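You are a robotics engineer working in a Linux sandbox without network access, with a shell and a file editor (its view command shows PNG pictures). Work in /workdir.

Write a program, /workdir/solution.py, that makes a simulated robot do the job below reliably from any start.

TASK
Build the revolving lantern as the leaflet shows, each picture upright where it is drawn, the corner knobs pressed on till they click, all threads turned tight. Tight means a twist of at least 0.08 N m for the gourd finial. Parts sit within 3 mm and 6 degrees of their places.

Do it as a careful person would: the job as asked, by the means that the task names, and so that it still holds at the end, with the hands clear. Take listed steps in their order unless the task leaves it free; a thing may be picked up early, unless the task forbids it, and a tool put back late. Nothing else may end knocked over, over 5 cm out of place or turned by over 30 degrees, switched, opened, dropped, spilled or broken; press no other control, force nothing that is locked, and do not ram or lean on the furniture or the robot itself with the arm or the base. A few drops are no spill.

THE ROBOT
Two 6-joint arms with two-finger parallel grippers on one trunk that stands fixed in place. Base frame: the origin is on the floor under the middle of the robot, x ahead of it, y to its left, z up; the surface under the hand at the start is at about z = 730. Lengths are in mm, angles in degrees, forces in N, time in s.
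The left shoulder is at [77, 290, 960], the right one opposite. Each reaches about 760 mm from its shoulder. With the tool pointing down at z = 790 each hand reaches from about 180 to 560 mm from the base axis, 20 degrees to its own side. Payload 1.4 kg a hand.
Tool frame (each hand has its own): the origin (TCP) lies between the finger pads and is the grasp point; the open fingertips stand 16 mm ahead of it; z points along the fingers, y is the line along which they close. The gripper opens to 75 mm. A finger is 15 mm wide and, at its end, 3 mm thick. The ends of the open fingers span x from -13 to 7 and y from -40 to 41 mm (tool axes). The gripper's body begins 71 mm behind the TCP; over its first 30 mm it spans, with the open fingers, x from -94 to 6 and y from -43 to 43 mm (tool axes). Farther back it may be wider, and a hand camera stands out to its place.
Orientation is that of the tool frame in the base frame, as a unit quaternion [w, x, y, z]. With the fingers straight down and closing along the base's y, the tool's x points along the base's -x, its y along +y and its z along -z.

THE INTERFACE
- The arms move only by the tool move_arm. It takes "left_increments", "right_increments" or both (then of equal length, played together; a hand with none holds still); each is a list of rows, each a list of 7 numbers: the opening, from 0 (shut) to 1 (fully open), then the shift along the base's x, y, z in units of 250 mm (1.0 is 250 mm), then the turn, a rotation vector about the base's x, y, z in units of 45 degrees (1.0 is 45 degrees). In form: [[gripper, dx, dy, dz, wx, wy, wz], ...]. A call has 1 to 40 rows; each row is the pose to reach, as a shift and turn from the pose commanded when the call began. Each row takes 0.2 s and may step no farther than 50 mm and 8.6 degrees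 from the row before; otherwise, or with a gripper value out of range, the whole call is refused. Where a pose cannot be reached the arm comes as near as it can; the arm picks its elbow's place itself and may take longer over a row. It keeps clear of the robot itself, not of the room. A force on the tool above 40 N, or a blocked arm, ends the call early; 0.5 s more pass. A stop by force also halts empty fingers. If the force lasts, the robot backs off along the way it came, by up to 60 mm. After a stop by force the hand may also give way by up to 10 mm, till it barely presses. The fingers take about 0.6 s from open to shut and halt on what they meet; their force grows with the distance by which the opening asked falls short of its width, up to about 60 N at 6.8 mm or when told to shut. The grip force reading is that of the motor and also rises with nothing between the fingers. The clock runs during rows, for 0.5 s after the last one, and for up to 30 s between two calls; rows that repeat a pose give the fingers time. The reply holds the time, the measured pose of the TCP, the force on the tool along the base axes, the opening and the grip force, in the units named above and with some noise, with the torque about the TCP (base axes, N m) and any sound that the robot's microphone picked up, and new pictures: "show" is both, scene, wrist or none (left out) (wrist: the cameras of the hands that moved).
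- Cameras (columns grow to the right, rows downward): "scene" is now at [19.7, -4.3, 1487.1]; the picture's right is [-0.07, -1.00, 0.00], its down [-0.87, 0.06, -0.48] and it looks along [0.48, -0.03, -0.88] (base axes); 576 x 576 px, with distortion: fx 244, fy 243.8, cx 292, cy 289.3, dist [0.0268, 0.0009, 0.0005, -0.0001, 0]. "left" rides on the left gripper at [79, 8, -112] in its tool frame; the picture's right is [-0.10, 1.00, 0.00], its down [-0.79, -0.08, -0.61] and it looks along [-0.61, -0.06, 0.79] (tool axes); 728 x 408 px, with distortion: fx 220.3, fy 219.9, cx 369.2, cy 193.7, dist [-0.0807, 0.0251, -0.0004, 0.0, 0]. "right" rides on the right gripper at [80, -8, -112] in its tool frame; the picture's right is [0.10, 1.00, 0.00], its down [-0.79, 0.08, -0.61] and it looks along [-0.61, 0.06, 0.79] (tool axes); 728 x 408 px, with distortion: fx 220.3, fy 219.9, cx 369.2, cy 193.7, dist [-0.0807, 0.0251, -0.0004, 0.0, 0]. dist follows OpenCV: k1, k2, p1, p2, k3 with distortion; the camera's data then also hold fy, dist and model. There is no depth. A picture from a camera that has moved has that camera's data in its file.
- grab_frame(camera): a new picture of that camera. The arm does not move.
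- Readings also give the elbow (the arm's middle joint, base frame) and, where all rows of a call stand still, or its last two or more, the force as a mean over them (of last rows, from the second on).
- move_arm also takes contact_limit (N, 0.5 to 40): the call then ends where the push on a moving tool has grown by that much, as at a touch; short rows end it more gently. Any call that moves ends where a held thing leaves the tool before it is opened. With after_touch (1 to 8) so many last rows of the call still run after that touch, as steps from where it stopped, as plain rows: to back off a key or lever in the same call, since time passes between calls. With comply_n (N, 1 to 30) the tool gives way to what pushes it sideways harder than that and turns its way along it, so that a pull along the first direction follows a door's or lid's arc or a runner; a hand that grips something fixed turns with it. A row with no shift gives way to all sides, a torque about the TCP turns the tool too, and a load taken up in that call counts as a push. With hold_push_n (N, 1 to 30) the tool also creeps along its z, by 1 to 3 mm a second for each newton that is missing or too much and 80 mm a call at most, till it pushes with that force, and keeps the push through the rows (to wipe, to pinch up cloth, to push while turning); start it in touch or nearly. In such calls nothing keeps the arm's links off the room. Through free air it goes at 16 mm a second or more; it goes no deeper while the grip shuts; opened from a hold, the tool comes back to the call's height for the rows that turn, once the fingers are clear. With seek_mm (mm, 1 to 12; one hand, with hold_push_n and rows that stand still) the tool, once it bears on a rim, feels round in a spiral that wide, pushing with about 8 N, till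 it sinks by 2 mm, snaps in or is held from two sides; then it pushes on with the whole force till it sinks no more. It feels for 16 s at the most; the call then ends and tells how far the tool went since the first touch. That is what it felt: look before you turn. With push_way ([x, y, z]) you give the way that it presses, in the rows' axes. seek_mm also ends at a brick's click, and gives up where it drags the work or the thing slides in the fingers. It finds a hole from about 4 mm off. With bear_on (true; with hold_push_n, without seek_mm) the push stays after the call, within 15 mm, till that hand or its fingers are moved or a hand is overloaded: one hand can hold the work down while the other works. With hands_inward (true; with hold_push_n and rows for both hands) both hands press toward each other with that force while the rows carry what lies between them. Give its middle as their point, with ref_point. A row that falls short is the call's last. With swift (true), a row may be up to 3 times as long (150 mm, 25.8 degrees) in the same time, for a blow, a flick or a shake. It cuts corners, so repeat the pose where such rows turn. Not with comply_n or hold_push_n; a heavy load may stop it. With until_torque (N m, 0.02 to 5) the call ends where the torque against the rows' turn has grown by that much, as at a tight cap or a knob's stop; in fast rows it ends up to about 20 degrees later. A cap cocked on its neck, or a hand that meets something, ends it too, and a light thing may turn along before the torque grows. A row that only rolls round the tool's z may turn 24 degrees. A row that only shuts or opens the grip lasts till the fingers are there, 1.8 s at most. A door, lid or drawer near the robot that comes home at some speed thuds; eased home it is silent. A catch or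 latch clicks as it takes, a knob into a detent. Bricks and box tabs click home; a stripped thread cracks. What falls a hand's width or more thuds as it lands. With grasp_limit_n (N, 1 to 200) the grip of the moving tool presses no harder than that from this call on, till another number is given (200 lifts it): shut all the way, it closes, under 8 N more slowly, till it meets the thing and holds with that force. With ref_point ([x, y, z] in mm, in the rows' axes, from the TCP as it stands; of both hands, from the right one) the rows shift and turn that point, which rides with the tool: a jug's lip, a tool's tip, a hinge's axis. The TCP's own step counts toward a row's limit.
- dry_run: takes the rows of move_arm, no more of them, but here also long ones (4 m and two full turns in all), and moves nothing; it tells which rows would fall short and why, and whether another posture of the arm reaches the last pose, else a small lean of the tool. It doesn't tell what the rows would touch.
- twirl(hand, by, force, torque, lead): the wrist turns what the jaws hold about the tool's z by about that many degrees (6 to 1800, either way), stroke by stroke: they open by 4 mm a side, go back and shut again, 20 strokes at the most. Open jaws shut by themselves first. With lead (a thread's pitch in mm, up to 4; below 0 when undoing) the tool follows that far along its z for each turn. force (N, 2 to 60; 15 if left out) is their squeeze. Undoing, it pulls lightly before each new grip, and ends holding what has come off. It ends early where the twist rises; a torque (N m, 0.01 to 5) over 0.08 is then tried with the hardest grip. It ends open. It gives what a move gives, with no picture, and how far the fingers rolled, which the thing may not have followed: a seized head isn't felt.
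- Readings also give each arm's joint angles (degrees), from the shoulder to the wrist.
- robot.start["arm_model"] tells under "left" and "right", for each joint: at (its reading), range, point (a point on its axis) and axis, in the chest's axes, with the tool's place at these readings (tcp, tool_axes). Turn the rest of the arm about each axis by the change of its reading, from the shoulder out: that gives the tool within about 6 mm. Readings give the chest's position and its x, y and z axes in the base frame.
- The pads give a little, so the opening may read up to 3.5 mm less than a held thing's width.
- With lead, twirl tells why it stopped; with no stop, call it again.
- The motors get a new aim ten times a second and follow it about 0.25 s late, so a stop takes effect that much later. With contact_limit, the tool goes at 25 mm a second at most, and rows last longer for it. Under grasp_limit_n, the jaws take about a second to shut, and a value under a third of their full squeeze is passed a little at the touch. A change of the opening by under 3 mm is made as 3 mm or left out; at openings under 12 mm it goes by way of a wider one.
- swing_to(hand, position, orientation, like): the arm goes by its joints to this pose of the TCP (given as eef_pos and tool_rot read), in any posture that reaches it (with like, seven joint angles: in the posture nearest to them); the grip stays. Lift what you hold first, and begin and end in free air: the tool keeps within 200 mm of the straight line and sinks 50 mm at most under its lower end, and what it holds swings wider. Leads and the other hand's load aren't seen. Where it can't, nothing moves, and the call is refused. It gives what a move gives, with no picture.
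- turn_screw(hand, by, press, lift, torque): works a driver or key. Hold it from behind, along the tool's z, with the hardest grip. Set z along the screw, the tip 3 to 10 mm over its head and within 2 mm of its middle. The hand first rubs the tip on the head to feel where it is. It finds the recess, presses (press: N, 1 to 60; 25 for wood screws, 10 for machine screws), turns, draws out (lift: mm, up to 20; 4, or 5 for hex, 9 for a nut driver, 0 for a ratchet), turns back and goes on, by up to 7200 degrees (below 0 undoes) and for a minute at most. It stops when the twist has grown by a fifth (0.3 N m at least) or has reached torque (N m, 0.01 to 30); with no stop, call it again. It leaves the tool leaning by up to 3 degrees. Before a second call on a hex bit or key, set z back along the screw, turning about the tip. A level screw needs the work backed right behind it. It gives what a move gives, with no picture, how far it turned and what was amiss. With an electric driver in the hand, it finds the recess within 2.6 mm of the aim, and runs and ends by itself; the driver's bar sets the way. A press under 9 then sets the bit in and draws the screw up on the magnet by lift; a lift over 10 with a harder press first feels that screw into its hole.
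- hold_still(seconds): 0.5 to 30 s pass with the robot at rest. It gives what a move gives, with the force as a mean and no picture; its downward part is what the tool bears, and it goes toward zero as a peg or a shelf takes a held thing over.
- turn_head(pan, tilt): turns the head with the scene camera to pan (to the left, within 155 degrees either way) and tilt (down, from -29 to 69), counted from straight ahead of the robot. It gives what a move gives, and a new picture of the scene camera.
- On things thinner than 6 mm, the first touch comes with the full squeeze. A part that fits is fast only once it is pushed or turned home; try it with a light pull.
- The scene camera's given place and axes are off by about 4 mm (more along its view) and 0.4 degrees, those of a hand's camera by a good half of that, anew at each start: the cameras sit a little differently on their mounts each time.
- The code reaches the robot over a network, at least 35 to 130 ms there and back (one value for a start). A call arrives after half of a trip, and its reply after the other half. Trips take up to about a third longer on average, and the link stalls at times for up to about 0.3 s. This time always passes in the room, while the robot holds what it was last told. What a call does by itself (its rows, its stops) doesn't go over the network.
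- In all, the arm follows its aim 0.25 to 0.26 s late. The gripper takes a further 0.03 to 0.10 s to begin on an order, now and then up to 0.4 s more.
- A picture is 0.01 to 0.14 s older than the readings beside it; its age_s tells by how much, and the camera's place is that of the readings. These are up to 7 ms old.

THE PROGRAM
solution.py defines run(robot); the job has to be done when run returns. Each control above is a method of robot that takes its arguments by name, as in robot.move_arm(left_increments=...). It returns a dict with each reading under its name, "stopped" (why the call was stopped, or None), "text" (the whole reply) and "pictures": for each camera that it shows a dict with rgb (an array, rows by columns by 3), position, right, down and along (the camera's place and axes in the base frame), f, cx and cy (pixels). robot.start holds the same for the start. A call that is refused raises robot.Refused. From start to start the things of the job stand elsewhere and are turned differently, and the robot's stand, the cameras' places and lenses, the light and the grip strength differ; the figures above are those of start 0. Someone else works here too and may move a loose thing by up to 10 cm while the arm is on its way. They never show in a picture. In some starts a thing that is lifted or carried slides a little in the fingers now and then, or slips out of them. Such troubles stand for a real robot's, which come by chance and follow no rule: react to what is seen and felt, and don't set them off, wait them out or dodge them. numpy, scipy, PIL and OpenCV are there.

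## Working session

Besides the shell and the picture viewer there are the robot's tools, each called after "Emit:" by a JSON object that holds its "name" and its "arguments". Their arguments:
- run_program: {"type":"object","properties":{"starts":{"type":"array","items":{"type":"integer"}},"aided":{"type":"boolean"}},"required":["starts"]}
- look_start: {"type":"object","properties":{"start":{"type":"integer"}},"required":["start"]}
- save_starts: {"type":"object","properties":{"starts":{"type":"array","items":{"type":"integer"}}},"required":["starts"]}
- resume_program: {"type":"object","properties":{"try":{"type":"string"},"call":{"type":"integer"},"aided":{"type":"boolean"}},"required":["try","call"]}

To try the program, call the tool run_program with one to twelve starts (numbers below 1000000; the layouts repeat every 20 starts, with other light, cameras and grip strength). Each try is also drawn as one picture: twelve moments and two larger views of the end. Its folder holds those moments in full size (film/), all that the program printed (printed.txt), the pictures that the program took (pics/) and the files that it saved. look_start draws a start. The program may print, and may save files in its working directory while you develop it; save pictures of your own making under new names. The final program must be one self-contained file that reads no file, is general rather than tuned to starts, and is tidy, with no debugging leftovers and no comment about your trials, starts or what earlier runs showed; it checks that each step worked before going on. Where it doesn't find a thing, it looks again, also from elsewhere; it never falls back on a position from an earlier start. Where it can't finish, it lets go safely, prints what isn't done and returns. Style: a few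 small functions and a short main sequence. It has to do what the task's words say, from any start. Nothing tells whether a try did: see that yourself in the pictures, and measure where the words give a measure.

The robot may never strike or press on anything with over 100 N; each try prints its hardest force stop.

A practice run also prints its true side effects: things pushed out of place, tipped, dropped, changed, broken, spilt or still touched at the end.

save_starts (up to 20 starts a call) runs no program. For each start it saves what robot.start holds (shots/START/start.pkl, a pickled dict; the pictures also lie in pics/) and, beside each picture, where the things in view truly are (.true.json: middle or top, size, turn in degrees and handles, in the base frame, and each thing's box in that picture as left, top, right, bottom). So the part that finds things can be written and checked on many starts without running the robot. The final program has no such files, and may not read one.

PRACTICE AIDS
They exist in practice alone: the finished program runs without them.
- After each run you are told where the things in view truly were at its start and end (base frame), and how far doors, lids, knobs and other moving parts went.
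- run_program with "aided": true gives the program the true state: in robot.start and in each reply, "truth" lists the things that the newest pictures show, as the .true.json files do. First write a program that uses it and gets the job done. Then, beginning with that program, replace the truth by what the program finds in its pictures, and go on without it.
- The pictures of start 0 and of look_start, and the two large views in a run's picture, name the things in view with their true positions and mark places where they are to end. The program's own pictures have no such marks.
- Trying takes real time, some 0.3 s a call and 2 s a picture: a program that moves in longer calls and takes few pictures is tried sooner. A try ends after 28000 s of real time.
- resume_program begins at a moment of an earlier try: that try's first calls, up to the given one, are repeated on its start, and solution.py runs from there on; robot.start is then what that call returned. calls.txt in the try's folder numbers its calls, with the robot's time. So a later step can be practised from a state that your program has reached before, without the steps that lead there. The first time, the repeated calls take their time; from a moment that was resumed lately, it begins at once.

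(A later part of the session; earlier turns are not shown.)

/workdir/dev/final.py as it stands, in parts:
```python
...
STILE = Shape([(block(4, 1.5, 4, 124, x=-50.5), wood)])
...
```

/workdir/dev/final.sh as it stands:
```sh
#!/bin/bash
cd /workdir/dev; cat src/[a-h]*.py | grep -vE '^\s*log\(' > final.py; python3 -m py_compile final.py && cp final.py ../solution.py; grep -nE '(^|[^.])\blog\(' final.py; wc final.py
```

```bash
cd /workdir/dev; python3 - <<'E'
import re
p='src/e_hand.py'
s=open(p).read()
old="""                ((0, 0), (12, 0), (-20, 0)), aside=60, front=STILE, cants=sorted(np.arange(-14, 15, 3.5), key=abs), traced=True)"""
print(len(old))
E
./final.sh; cp final.py final_v2.py; awk 'length>130{print FILENAME": "FNR": "length}' final.py; python3 -m pyflakes final.py 2>&1 | head; sed -n 1130,1752p final.py
```

```text
128
 1751 10829 86635 final.py
python3.13: No module named pyflakes
        arm.swing(angles, np.vstack([self.things(arm), arm.mate.cloud(arm.mate.read)]))

    def nearest(self, point):
        return min(self.arms, key=lambda arm: norm(arm.pivots[0, :2] - point[:2]))

    def park(self, but=None):
        for arm in self.arms[::-1] if self.lookout is self.arms[1] else self.arms:
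            if arm is not but and np.abs(arm.read - PARK).max() > 10:
                self.swing(arm, PARK)
        self.lookout = None

    def doubt(self, arm, angles, tools):
        """How unsure it stays where the arm's load is at these poses, if the other arm looks on from these angles."""
        other, (shape, held), total = arm.mate, arm.load[0], 0
        back = inv(other.truly(angles)[0] @ other.lens())
        fingers, lantern = seen_from(inv(other.lens()), hand(12)), back @ other.site()
        for tool, weight in zip(tools, (1, .4)):
            tool = lantern @ inv(arm.site()) @ tool
            covers = fingers + seen_from(tool, arm.bodies()[:-1])
            depth = unit((tool @ held - tool @ arm.lens())[:3, 3])
            total += weight / (worth(other.camera, shape, tool @ held, depth, covers + [(self.lantern, lantern)]) + .5)
        return total + 2 / (worth(other.camera, self.lantern, lantern, lantern[:3, 2], covers) + .5)

    def post_lookout(self, arm, tools, skip):
        """Brings the other hand to where it best sees the arm's load, clear of the arm at these poses."""
        other, options = arm.mate, []
        side, cloud = np.sign(other.pivots[0, 1]), np.vstack([self.things(other), *map(arm.cloud, arm.series(tools))])
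        for x, y, z, yaw, pitch in LOOKOUTS:
            angles, miss = other.solve(aim(other.site()[:3, 3] + (x, side * y, z), -side * yaw, pitch))
            if miss < 25 and other.gap(angles, cloud, 12) > 38:
                there = np.abs(other.read - angles).max() < 5
                options.append((self.doubt(arm, angles, tools[1:]) * (.7 if there else 1), there, angles))
        options.sort(key=lambda option: option[0])
        for _, there, angles in options[skip:] + options[:skip]:
            if there or other.reaches([angles]):
                if not there:
                    other.opening = 12
                    self.swing(other, angles)
                self.lookout = other
                return
        self.park(arm)

    def relay(self, arm):
        """The arm's tool in the frame of the lookout's tool, by way of the lantern that both have seen."""
        return inv(self.lookout.tool()) @ self.lookout.site() @ inv(arm.site()) @ arm.tool()

    def overview(self):
        self.park()
        return Picture(self.robot.grab_frame(camera='scene')['pictures']['scene'], self.cast)

    def peer(self, arm, goal, opening=OPENING):
        """A picture by the hand at goal, or None if it cannot get there."""
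        angles, miss = arm.solve(goal)
        self.park(arm)
        if miss < 60 and arm.gap(angles, self.things(arm), OPENING, arm.load) > 20 and arm.reaches([angles]):
            arm.opening = arm.opening if arm.load else opening
            self.swing(arm, angles)
            return arm.photo()

    def view(self, arm, turn=0., pitch=25., back=80., cant=0., drift=1.):
        """Looks at the lantern, turned from the arm's own side. Tells whether it was seen."""
        top = arm.site()[:3, 3] + (0, 0, self.lantern.cloud[:, 2].max())
        picture = self.peer(arm, aim(top, arm.heading(top) + turn, pitch, back, cant))
        return picture is not None and arm.sight(picture, self.lantern, arm.load, drift)

    def learn(self, arm, views):
        """Learns the arm's errors from views of the base."""
        if sum(self.view(arm, *view, drift=0.) for view in views) < 2:
            raise Trouble(f'the {arm.side} hand does not see the base')

    def find_base(self):
        """Finds the bare base in the head's picture, which it returns."""
        picture = self.overview()
        for part in self.loose or ():
            picture.claim(part.kind.shape, part.frame)

        def redness(frame):
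            colours = picture.colours(picture.pixels(carry(inv(picture.eye) @ frame, PLATE)))
            return (colours @ (1, -2, 1)).sum() / colours.sum()

        found = hunt(picture, BASE_AFAR, red, 180, grid(DECK).reshape(-1, 3), 1)
        if not found:
            raise Trouble('the base is not to be seen')
        frame = min((found[0][1] @ at(yaw=yaw) for yaw in (0, 180)), key=redness)
        for arm in self.arms:
            arm.expect(frame, 6, 3)
        return picture

    def find_lantern(self):
        """Finds the partly built lantern, which may have been shifted, first by the head and then by a free hand."""
        picture, arm = self.overview(), min(self.arms, key=lambda arm: len(arm.load))
        before, shifts = arm.site(), np.array(list(itertools.product(range(-120, 121, 3), repeat=2)))
        frames = poses(np.pad(shifts[norm(shifts).argsort()], ((0, 0), (0, 4)))) @ before
        scores = search(picture, self.lantern, inv(picture.eye) @ frames, reach=1.5)
        for frame, turn in itertools.product((frames[scores.argmax()], before), (0, 30)):
            arm.expect(frame, 6, 3)
            if self.view(arm, turn, 20):
                arm.mate.expect(arm.site(), 3, 1)
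                return
        arm.expect(before, 6, 3)
        raise Lost('the lantern is not to be found')

    def survey(self, names, attempt=0):
        """Looks from the head and from both hands, each over its own tray, where the parts with these names stand.

        Later attempts look from other places, and over more of the table.
        """
        pictures, site, shift = [self.overview()], self.arms[1].site(), (0, 0, 25, -25)[attempt % 4]
        pictures[0].claim(self.lantern.moved(site) + STAND, at())
        spots = tray_spots(pictures[0], 0)
        for arm in self.arms:
            side = np.sign(arm.pivots[0, 1])
            own = spots[side * (spots[:, 1] - site[1, 3]) > 0]
            for x, y, yaw in TRAY_VIEWS if len(own) else ():
                middle = np.percentile(own, (3, 97), axis=0).mean(0)
                picture = self.peer(arm, aim(middle + (x + shift, side * (y - shift), 215), side * yaw), 12)
                if picture:
                    picture.eye = arm.eye()
                    for shape, frame in (self.lantern, arm.site()), (STAND, at()), *seen_from(arm.tool(), hand(12)):
                        picture.claim(shape, frame)
                    pictures.append(picture)
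        self.loose = identify(pictures, tray_spots(pictures[0], 110) if attempt > 1 else spots, names, self.misses)


# ---------------------------------------------------------------- taking and setting a part

FIRM = np.array([1, .6, 1, .3, 1, .3])


def spot(bench, arm, part, shape, shift, turn, least):
    """Looks at a part that stands before the open hand, and notes where it is."""
    kind, picture, back = part.kind, arm.photo(), inv(arm.tool())
    covers = [(STAND, back)] + [(other.kind.shape, back @ other.frame) for other in bench.loose
                                if other is not part and norm(other.frame[:3, 3] - part.frame[:3, 3]) < 160]
    sigmas = *shift, kind.relief, kind.lean, kind.lean if kind.period < 180 else .2, turn if kind.period > 15 else .01
    seen, share = locate(arm, picture, shape, back @ part.frame, sigmas, covers)
    if share < least:
        bench.misses.append(part.frame)
        raise Trouble(f'the {kind.name} is not where it was')
    part.frame = arm.tool() @ seen


def approach(bench, arm, part, seat, skip):
    """Brings the open hand before the part and looks at it closely. Returns the plan for it."""
    kind = part.kind
    for shift, turn in ((9, 20 if kind.period == 90 and kind.holder.solids else 4), (4, 4), (4, 4)):
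        usable = (plan for plan in plans(arm, part, seat, bench.things(arm, part))[:12]
                  if arm.reaches(arm.series([plan.frame @ plan.look, plan.frame @ plan.pick]))
                  and arm.reaches(arm.series([arm.site() @ plan.seat @ at(z=rise) @ plan.grip for rise in (kind.depth + 30, 0)])))
        choice = list(itertools.islice(usable, skip + 1))
        if not choice:
            raise Trouble(f'the {kind.name} is out of reach')
        plan, arm.opening = choice[-1], kind.opening
        bench.swing(arm, arm.solve(plan.frame @ plan.look)[0])
        part.frame = plan.frame
        spot(bench, arm, part, kind.shape + kind.holder, (shift, shift), turn, .36 if kind.holder.solids else .45)
        change = inv(plan.frame) @ part.frame
        if norm(change[:3, 3]) < 12 and (kind.period == 15 or abs(yaw_of(change)) < 6):
            return plan
    raise Trouble(f'the {kind.name} does not stand still')


def holds(arm, kind, slack=0.):
    return max(kind.width - 2.9, 1.2) < arm.width < kind.width + 1.5 + slack


def regard(bench, arm, part, near=True):
    """Looks at the part in the hand, which may have slid, and if near, at the lantern, also by the lookout.

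    Tells whether the part was seen from two sides.
    """
    kind, picture, other, back = part.kind, arm.photo(), bench.lookout, inv(arm.lens())
    loose = np.array([2, 0, 5, 0, 5, kind.spin])
    if not holds(arm, kind):
        raise Trouble(f'the {kind.name} is not in the hand as it should be')

    def slid(errors):
        return back @ part.taken @ at(z=kind.pinch) @ pose(*errors[SLIP].reshape(2, 3)) @ at(z=-kind.pinch)

    def note():
        part.held = arm.lens() @ slid(arm.errors)
        arm.load = [(kind.shape, part.held)]

    arm.forget(SLIP, 0, FIRM)
    covers = seen_from(back, hand(arm.width)) + seen_from(inv(arm.eye()), [(bench.lantern, arm.site()), (STAND, at())])
    if arm.learn(picture, kind.front or kind.shape, slid, covers, SLIP, 0 * FIRM, loose) or not arm.load:
        note()
    found, twice = near and arm.sight(picture, bench.lantern, arm.load, drift=.7), False
    if near and other:
        picture = other.photo()
        if other.sight(picture, bench.lantern, seen_from(bench.relay(arm), arm.bodies()), drift=.7):
            lantern = inv(other.eye()) @ other.site()
            covers = seen_from(inv(other.lens()), hand(other.width) + seen_from(bench.relay(arm), arm.bodies()[:-1]))
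            found = True
            twice = arm.learn(picture, kind.shape,
                              lambda errors: lantern @ inv(arm.site(errors)) @ arm.eye(errors) @ slid(errors),
                              covers + [(bench.lantern, lantern)], SLIP, FIRM * (1, 0, 1, 0, .7, 0), .7 * loose)
    if twice:
        note()
        part.taken = part.held
    if near and not found:
        raise Lost('the lantern is not where it was')
    return twice


def take(bench, arm, part, plan):
    """Looks at the part once more from just above, grips it and lifts it off its place."""
    kind, grip = part.kind, plan.grip
    arm.settle(part.frame @ plan.pick @ at(z=-np.clip(kind.shape.cloud[:, 2].max() - kind.pinch + 10, 14, 36)), 5)
    shape, shift, least = (kind.front, (.5, 2), .15) if kind.front else (kind.shape + kind.holder, (3.5, 3.5), .35)
    if not masked(arm, arm.tool(), shape, part.frame):
        spot(bench, arm, part, shape, shift, 1, least)
    goal = part.frame @ plan.pick
    arm.settle(goal)
    arm.grip(0, grasp_limit_n=kind.squeeze)
    if not holds(arm, kind, norm(turn_of(inv(grip) @ plan.pick)) / 2):
        raise Trouble(f'the fingers missed the {kind.name}')
    held = inv(arm.tool()) @ part.frame
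    if kind.period > 15:
        held = at(*PINCH) @ pose(turn=turn_of(inv(held @ grip)) * (1, 0, 1)) @ at(*-np.array(PINCH)) @ held
    part.held = part.taken = at(y=-carry(held, carry(grip, PINCH))[1]) @ held
    arm.move(at(z=25) @ goal, 6)
    regard(bench, arm, part, near=False)


class Setting:
    """The way of a held part into its seat. Heights and offsets are the part's, from where it is to end."""

    def __init__(self, bench, part, seat):
        self.bench, self.arm, self.part, self.kind, self.seat = bench, part.arm, part, part.kind, seat
        self.tip, self.bias, self.rests = (0, 0, part.kind.skirt), np.zeros(3), 0

    def goal(self, height, aside=(0, 0)):
        return at(*np.r_[aside, height] - self.bias) @ self.arm.site() @ self.seat @ inv(self.part.held)

    def place(self):
        return carry(self.arm.tool() @ self.part.held, self.tip) + self.bias - carry(self.arm.site() @ self.seat, self.tip)

    def look(self):
        return regard(self.bench, self.arm, self.part)

    def lower(self, height, aside, afresh, free=False):
        """Goes down to a height, afresh from above or on from where it is. Returns by how much the part missed that."""
        if afresh:
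            self.arm.stoop(self.goal(height, aside), carry(self.part.held, self.tip), free=free)
        else:
            self.arm.move(self.goal(height, aside), 6, free=False)
        return self.place() - (*aside, height)

    def hover(self):
        """Lines the part up just over its seat. Tells whether it was seen there from two sides."""
        for _ in range(3):
            lag, twice = self.lower(self.kind.depth + 7, (0, 0), True, True), self.look()
            if norm(lag) < 3 and norm(self.place()[:2]) < 4:
                break
        return twice

    def arrive(self, skip):
        """Brings the part over its seat, and the other hand to a place from where it sees the part."""
        stops = [self.goal(height) for height in (self.kind.depth + self.kind.skirt + 30, self.kind.depth + 7, 0)]
        self.bench.post_lookout(self.arm, stops, skip)
        self.bench.swing(self.arm, self.arm.solve(stops[0])[0])
        self.look()
        if self.kind.skirt:
            self.arm.move(self.goal(self.kind.depth + 30), 8)
        for more in range(1, self.kind.posts):
            if self.hover():
                return
            self.bench.post_lookout(self.arm, stops, skip + more)
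        self.hover()

    def descend(self, top, aside, afresh):
        """Lowers the part from a height in stages, and stops as soon as it rests on something."""
        arm, kind = self.arm, self.kind
        for stage, height in enumerate(np.unique(np.maximum(top - np.array([6, 13, 999]), kind.proud - 3))[::-1]):
            arm.caught |= kind.threaded
            if self.lower(height, aside, afresh and not stage)[2] > 3.2:
                break
            if stage and height > 50:
                self.look()
                if norm(self.place()[:2]) > 3.5:
                    break
        if kind.front and 4.5 < self.place()[2] < 40:
            self.weave()

    def weave(self):
        """Sways a panel on the last of its way, so that an edge that runs beside its groove slips into it."""
        across = (self.arm.site() @ self.seat)[:2, 1]
        heights = np.r_[np.linspace(self.place()[2], 35, 6), np.linspace(35, -3, 31)]
        goals = [self.goal(height, 3 * np.sin(step * np.pi / 4) * across) for step, height in enumerate(heights)]
        self.arm.follow(self.arm.series(goals, self.arm.read), free=False)

    def correct(self, twice):
        """A part that rests on the rim tells its true height, which one camera alone judges poorly."""
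        sight = carry(self.arm.tool() @ self.part.held, self.tip) - self.arm.eye()[:3, 3]
        self.rests += 1
        miss = np.clip(self.kind.depth - self.place()[2], -3, 3)
        self.bias = (self.bias + sight / sight[2] * miss / min(self.rests, 2)) * (not twice)


def insert(bench, arm, part, seat, skip):
    """Sets the held part into its seat, as far as it goes without force.

    It is lowered only a little past the rim at first. If it rests there, it is lifted, looked at and aimed afresh.
    """
    kind, setting, top, onward = part.kind, Setting(bench, part, seat), part.kind.depth, False
    setting.arrive(skip)
    for turn in range(14):
        aside = carry(at(yaw=137.5 * turn), (.6 * np.sqrt(max(turn - 1, 0)), 0, 0))[:2] * (top == kind.depth and not arm.caught)
        setting.descend(top, aside, not (onward or arm.caught))
        twice, place = setting.look(), setting.place()
        off, height = norm(place[:2]), place[2]
        if height < kind.proud + 5 and off < (2.5 if kind.threaded else 5) or arm.caught and turn > 2:
            return
        onward = not onward and off < 2 and height < kind.depth + .3
        top = height - 5 if onward or height < kind.depth - 25 and off < 4 and turn % 3 < 2 else kind.depth
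        if top == kind.depth and not arm.caught:
            if height < kind.depth - 5:
                arm.move(setting.goal(kind.depth + 7), 6)
            else:
                setting.correct(twice)
            setting.hover()
    raise Trouble(f'the {kind.name} does not go into its seat')


def withdraw(arm, opening, rise=60.):
    """Opens the fingers and draws them off upward."""
    arm.load = []
    arm.grip(max(opening, arm.opening))
    if arm.tool()[2, 3] < 980:
        arm.move(at(z=rise) @ arm.tool(), 8)


def let_go(arm, part):
    arm.follow([arm.read], free=False)
    withdraw(arm, part.kind.width + 12, 30)
    part.held = None


def put_back(bench, arm, part):
    """Returns the held part to the place it came from."""
    goal = part.frame @ inv(part.held)
    bench.swing(arm, arm.solve(at(z=30) @ goal)[0])
    arm.stoop(at(z=-2) @ goal, part.held[:3, 3], free=False)
    let_go(arm, part)


def press_home(bench, arm, part, seat):
    """Presses the held knob down, harder each time, until it clicks."""
    if arm.caught:
        return
    arm.grip(0, grasp_limit_n=60)
    for force in (11, 15, 19, 23, 27, 31):
        with contextlib.suppress(Trouble):
            arm.press(part.held[:3, 3], (force - 5, force - 2, force))
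        if arm.caught:
            break
    arm.press(part.held[:3, 3], (force * .5, 0))
    if not arm.caught:
        raise Trouble('the knob did not click')


def screw_home(bench, arm, part, seat):
    """Turns the finial down, stroke by stroke, until the twist stays well over what is asked."""
    kind, rise, square = part.kind, part.kind.proud, inv(aim((-2, 0, part.kind.pinch), 0))

    def roll():
        return wrap(yaw_of(arm.tool() @ DOWN) - arm.heading(arm.site()[:3, 3]))

    def goal(turn=0.):
        return at(*(arm.site() @ seat)[:3, 3], yaw_of(arm.tool() @ part.held) + turn) @ at(z=rise) @ inv(part.held)

    def swivel(turn, force=0.):
        path = arm.series([goal(share) for share in np.linspace(0, turn, int(abs(turn) / 6) + 2)[1:]], arm.read)
        arm.follow([arm.loaded(angles, force) for angles in path], free=not force, still=2)

    def stiff(twists, margin):
        return sum(twist > np.median(part.twists) + margin for twist in twists) if len(part.twists) > 9 else 0

    def stroke():
        for _ in range(12):
            if roll() < -80:
                break
            swivel(max(-15 if stiff(part.twists[-2:], .07) else -60, -92 - roll()), 3 if len(part.twists) > 2 else 5)
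            part.twists += (arm.reply[arm.side + '_ft_torque'][2],)
            if stiff(part.twists[-5:], .095) >= 3 and (rise < 3 or len(part.twists) > 40):
                return True

    def look(shift):
        picture = arm.photo()
        expected = inv(arm.tool()) @ goal() @ part.held
        arm.sight(picture, bench.lantern, [(kind.shape, expected)], drift=shift)
        seen, _ = locate(arm, picture, kind.shape, inv(arm.tool()) @ goal() @ part.held, (.4, .4, 1.5, .1, .1, .01))
        return np.clip((inv(arm.site() @ seat) @ arm.tool() @ seen)[2, 3], 0, kind.proud), seen

    bench.park(arm)
    gripped = part.held is not None
    for _ in range(20):
        if gripped and stroke():
            return
        part.held = square
        if gripped:
            arm.follow([arm.read], free=False)
            arm.grip(kind.width + 14)
            swivel(90 - roll())
        else:
            bench.swing(arm, arm.solve(at(z=45) @ goal(90 - roll()))[0])
            rise, seen = look(4)
            arm.settle(goal())
        rise, seen = look(2)
        if norm((seen - square)[:2, 3]) > 1.5 or abs((seen - square)[2, 3]) > 3:
            arm.stoop(goal(), PINCH, rise=16)
        gripped = abs(arm.grip(0, grasp_limit_n=22) - kind.width) < 3
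        if not gripped:
            arm.caught = arm.width > 9
            raise Trouble('the fingers missed the finial on its stud')
    raise Trouble('the finial does not get tight')


def seated(bench, arm, part, seat):
    """Looks with both hands whether the part that was let go stands in its seat."""
    misses, shape = [], part.kind.shape
    arm.move(arm.tool() @ at(z=-50))
    for viewer in filter(None, (bench.lookout, arm)):
        picture = viewer.photo()
        covers = [] if viewer is arm else seen_from(bench.relay(arm), arm.bodies())
        viewer.sight(picture, bench.lantern, covers + [(shape, inv(viewer.tool()) @ viewer.site() @ seat)], drift=1)
        site = inv(viewer.tool()) @ viewer.site()
        seen, share = locate(viewer, picture, shape, site @ seat, (1, 1, 3, 1, 1, 1), covers + [(bench.lantern, site)])
        miss = inv(site @ seat) @ seen
        if share > .45:
            misses.append(max(miss[2, 3], norm(turn_of(miss)[:2])))
    return bool(misses) and np.mean(misses) < 4.5


def release(bench, arm, part, seat):
    """Lets the part go and checks it; if it has not settled in its seat, grips it again."""
    tool, held = arm.tool(), part.held
    let_go(arm, part)
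    if not part.kind.proud and not seated(bench, arm, part, seat):
        arm.grip(part.kind.opening)
        arm.move(tool @ at(z=-28))
        arm.settle(tool)
        arm.grip(0, grasp_limit_n=part.kind.squeeze)
        part.held, arm.load = held, [(part.kind.shape, held)]
        raise Trouble(f'the {part.kind.name} has not settled in its seat')


# ---------------------------------------------------------------- the base

FAR_VIEWS = ((0, 15, 190, 0), (45, 15, 160, 10), (-50, 15, 160, -10))
NEAR_VIEWS = ((-10, 25, 140, 0), (60, 0, 80, 10), (-75, 0, 100, -10))


def handy_site(picture, base):
    """A free place on the table where both arms reach the lantern well."""
    picture.free[:] = 1
    picture.claim(Shape([(block(90, 90, -24, 0), None)]), base)
    points = grid(TABLE)
    pixels = picture.pixels(carry(inv(picture.eye), points))
    hues = np.diff(np.log(cv2.blur(picture.colours(pixels), (3, 3)) + 10))
    under = look_up(picture.free, pixels) < .5
    around = ~under & (norm(points[..., :2] - base[:2, 3]) < 125)
    bare = under | (norm(hues - np.median(hues[around], 0)) < .09)
    room = 5 * cv2.distanceTransform(cv2.medianBlur(bare.astype('u1'), 3), cv2.DIST_L2, 5)
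    cost = norm(points[..., :2] - HANDY) + 10 * np.maximum(100 - room, 0)
    return points.reshape(-1, 3)[cost.argmin(), :2]


def waypoints(stops):
    """Upright frames in short steps through the stops, the shortest where they go up or down."""
    for before, after in itertools.pairwise(stops):
        shift, turn = (after - before)[:3, 3], yaw_of(inv(before) @ after)
        count = int(max(norm(shift) / (4 if shift[2] else 15), abs(turn) / 6)) + 1
        for share in np.arange(1, count + 1) / count:
            yield at(*before[:3, 3] + shift * share, yaw_of(before) + turn * share)


def shift_base(bench, arm, place):
    """Lifts the base by the bridge between its wells, takes it to a place, and turns it as far as the arm can."""
    site, options = arm.site(), []
    yaw, off = yaw_of(site), wrap(yaw_of(site) - FACING)
    turns = -off, np.copysign(360, off) - off
    for side, pitch, whole, share in itertools.product((0, 180), (0, 15, -15, 30), turns, (1, .7, .4, 0)):
        grip, turn = aim((0, 0, -1), side, pitch), whole * share
        stops = [at(*site[:2, 3], DECK, yaw), at(*site[:2, 3], DECK + 22, yaw)]
        stops += [at(*place, DECK + 22, yaw + step) for step in np.linspace(0, turn, 6)] + [at(*place, DECK, yaw + turn)]
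        if abs(turn) < 230:
            cost = effort(arm, [stop @ grip for stop in stops], np.zeros((1, 3)), 30, 15) + abs(pitch) / 3 + abs(turn) / 20
            options.append((cost + (share < 1) * (60 + abs(wrap(off + turn)) / 4), grip, stops))
    for _, grip, stops in sorted(options, key=lambda option: option[0])[:8]:
        if arm.reaches(arm.series([stop @ grip for stop in stops])):
            break
    arm.opening = 50
    bench.swing(arm, arm.solve(at(z=60) @ site @ grip)[0])
    if not arm.sight(arm.photo(), BASE, drift=1):
        raise Trouble('the base is not where it was')
    arm.settle(arm.site() @ grip @ at(z=-16), 4)
    if not arm.sight(arm.photo(), BASE, drift=1):
        raise Trouble('the base is not where it was')
    arm.settle(arm.site() @ grip)
    width = arm.grip(0, grasp_limit_n=40)
    if abs(width - 26.5) < 2.5:
        arm.follow(arm.series([frame @ grip for frame in waypoints(stops)], arm.read), free=False)
        arm.expect(arm.tool() @ inv(grip), 3, 3)
    withdraw(arm, 48, 80)
    if not arm.sight(arm.photo(), BASE):
        raise Trouble('the base is not where it was put')


def set_base(bench):
    """Puts the base where both arms reach it, its plate to the far side, and lets both learn their errors on it.

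    On its way the base may rest on a tray's rim, so what the arm learns meanwhile is not kept.
    """
    left, right = bench.arms
    for pan in (-5, 5, -15, -5):
        try:
            place = handy_site(bench.find_base(), right.site())
            bench.learn(right, FAR_VIEWS)
            for _ in range(4):
                if norm(right.site()[:2, 3] - place) > 20 or abs(yaw_of(right.site()) - FACING) > 6:
                    with right.unlearning():
                        shift_base(bench, right, place)
            bench.learn(right, NEAR_VIEWS)
            left.expect(right.site(), 4, 1)
            bench.learn(left, FAR_VIEWS + NEAR_VIEWS)
            return
        except (Trouble, bench.robot.Refused) as trouble:
            withdraw(right, 48)
            bench.robot.turn_head(pan=pan, tilt=60)
    raise Trouble('the base cannot be put in place')


# ---------------------------------------------------------------- the job

STEPS = [*(('candle', at(*well, -12)) for well in WELLS), ('spindle', at(z=-12)), ('drum', at(z=34)), ('wheel', at(z=98)),
         *(('post', at(x, y, -12)) for y in (-60, 60) for x in (60, -60)),
         ('moon panel', at(-60, 0, 0, 90)), ('carp panel', at(0, 60)),
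         ('star panel', at(60, 0, 0, 90)), ('lotus panel', at(0, -60)),
         ('roof', at(z=126)), *(('knob', at(x, y, 134)) for y in (60, -60) for x in (-60, 60)), ('finial', at(z=148))]
FASTEN = {'knob': press_home, 'finial': screw_home}


def get_clear(part, seat):
    """After a hitch, lifts the hand that was at work, with the part if it still has it and that is not caught."""
    arm, kind = part.arm, part.kind
    if part.held is not None and holds(arm, kind) and not arm.caught:
        height = (inv(arm.site() @ seat) @ arm.tool() @ part.held)[2, 3]
        arm.load = [(kind.shape, part.held)]
        arm.move(at(z=max(kind.depth + kind.skirt + 25 - height, 10)) @ arm.tool(), 8)
    else:
        part.held = None
        withdraw(arm, kind.opening)


def recover(bench, part, steps, hitch, attempt):
    """Gets clear and looks afresh where things are."""
    if part:
        get_clear(part, steps[0][1])
    if isinstance(hitch, Lost) and bench.lantern is BASE:
        if part.held is not None:
            put_back(bench, part.arm, part)
        set_base(bench)
    elif isinstance(hitch, Lost):
        bench.find_lantern()
    if not part or part.free:
        bench.survey([name for name, _ in steps], attempt)


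def choose(bench, name):
    """The nearest loose part with that name, with the arm on its side."""
    part = min((part for part in bench.loose if part.kind.name == name), key=lambda part: part.frame[0, 3], default=None)
    if not part:
        raise Trouble(f'no {name} is to be seen')
    part.arm = bench.nearest(part.frame[:3, 3])
    part.arm.caught = False
    if bench.lookout is not part.arm.mate:
        bench.park(part.arm)
    return part


def install(bench, steps):
    """Does the first of the steps, trying again after a hitch."""
    (name, seat), part, hitch = steps[0], None, None
    for attempt in range(7):
        try:
            if hitch:
                recover(bench, part, steps, hitch, attempt)
            if not part or part.free:
                part = choose(bench, name)
                plan = approach(bench, part.arm, part, seat, attempt // 2)
                take(bench, part.arm, part, plan)
            if not part.arm.caught:
                insert(bench, part.arm, part, plan.seat, attempt // 2)
            if name in FASTEN:
                FASTEN[name](bench, part.arm, part, plan.seat)
            release(bench, part.arm, part, plan.seat)
            bench.loose.remove(part)
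            bench.lantern += part.kind.shape.moved(plan.seat, part.kind.traced)
            return
        except (Trouble, bench.robot.Refused) as trouble:
            hitch = trouble
    if part:
        get_clear(part, seat)
        if part.held is not None:
            put_back(bench, part.arm, part)
    raise Trouble(f'the {name} cannot be fitted ({hitch})')


def run(robot):
    bench, steps = Bench(robot), list(STEPS)
    try:
        set_base(bench)
        bench.survey([name for name, _ in steps])
        while steps:
            install(bench, steps)
            steps.pop(0)
    except (Trouble, robot.Refused) as trouble:
        print(f'Stopped: {trouble}. Not fitted: {", ".join(name for name, _ in steps)}.')
    with contextlib.suppress(Trouble, robot.Refused):
        bench.park()
```

```bash
cd /workdir/dev; grep -n -A2 "as trouble" src/*.py | head -40
```

```text
src/h_main.py:86:        except (Trouble, bench.robot.Refused) as trouble:
src/h_main.py-87-            log('TROUBLE', trouble)
src/h_main.py-88-            withdraw(right, 48)
--
src/h_main.py:161:        except (Trouble, bench.robot.Refused) as trouble:
src/h_main.py-162-            log('TROUBLE', trouble)
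src/h_main.py-163-            hitch = trouble
--
src/h_main.py:179:    except (Trouble, robot.Refused) as trouble:
src/h_main.py-180-        print(f'Stopped: {trouble}. Not fitted: {", ".join(name for name, _ in steps)}.')
src/h_main.py-181-    with contextlib.suppress(Trouble, robot.Refused):
```

```bash
cd /workdir/dev; sed -i '86s/ as trouble:/:/; 87s/log(.TROUBLE., trouble)/log("TROUBLE base")/' src/h_main.py; ./final.sh; cp final.py final_v2.py; diff final_v1.py final_v2.py; python3 - <<'E'
import ast,sys
src=open('/workdir/solution.py').read()
t=ast.parse(src)
names={}
for n in ast.walk(t):
    if isinstance(n,ast.Name) and isinstance(n.ctx,ast.Load): names[n.id]=names.get(n.id,0)+1
    if isinstance(n,ast.Attribute): names[n.attr]=names.get(n.attr,0)+1
for n in ast.walk(t):
    if isinstance(n,(ast.FunctionDef,ast.ClassDef)) and n.name not in names and not n.name.startswith('__'): print('unused def',n.name)
for n in t.body:
    if isinstance(n,ast.Assign):
        for x in ast.walk(n):
            if isinstance(x,ast.Name) and isinstance(x.ctx,ast.Store) and x.id not in names: print('unused const',x.id)
    if isinstance(n,ast.Import):
        for a in n.names:
            if (a.asname or a.name) not in names: print('unused import',a.name)
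for f in ast.walk(t):
    if isinstance(f,ast.FunctionDef):
        st={x.id for x in ast.walk(f) if isinstance(x,ast.Name) and isinstance(x.ctx,ast.Store)}
        ld={x.id for x in ast.walk(f) if isinstance(x,ast.Name) and isinstance(x.ctx,ast.Load)}
        for v in st-ld-{'_'}: print('unused local',f.name,v)
        for a in f.args.args:
            if a.arg not in ld and a.arg!='self': print('unused arg',f.name,a.arg)
E
```

```text
 1751 10827 86624 final.py
934c934
<                 ((0, 0), (12, 0), (-20, 0)), aside=60, front=STILE, cants=(0, 7, -7, 14, -14), traced=True)
---
>                 ((0, 0), (12, 0), (-20, 0)), aside=60, front=STILE, cants=sorted(np.arange(-14, 15, 3.5), key=abs), traced=True)
1004c1004,1007
<     """The effort, the pose to look from and the pose to grip in, for more and more canted grips until one is easy."""
---
>     """The effort, the pose to look from and the pose to grip in, for more and more canted grips until one is easy.
> 
>     A canted grip twists the part in its holder, which may then drag the tray along.
>     """
1011c1014
<             yield take + 3 * abs(cant) + blind + effort(arm, [frame @ look], cloud, kind.opening, 3) / 2, look, pick
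---
>             yield take + 4 * abs(cant) + blind + effort(arm, [frame @ look], cloud, kind.opening, 3) / 2, look, pick
1655c1658
<         except (Trouble, bench.robot.Refused) as trouble:
---
>         except (Trouble, bench.robot.Refused):
unused def run
unused const _
unused arg press_home bench
unused arg press_home seat
```

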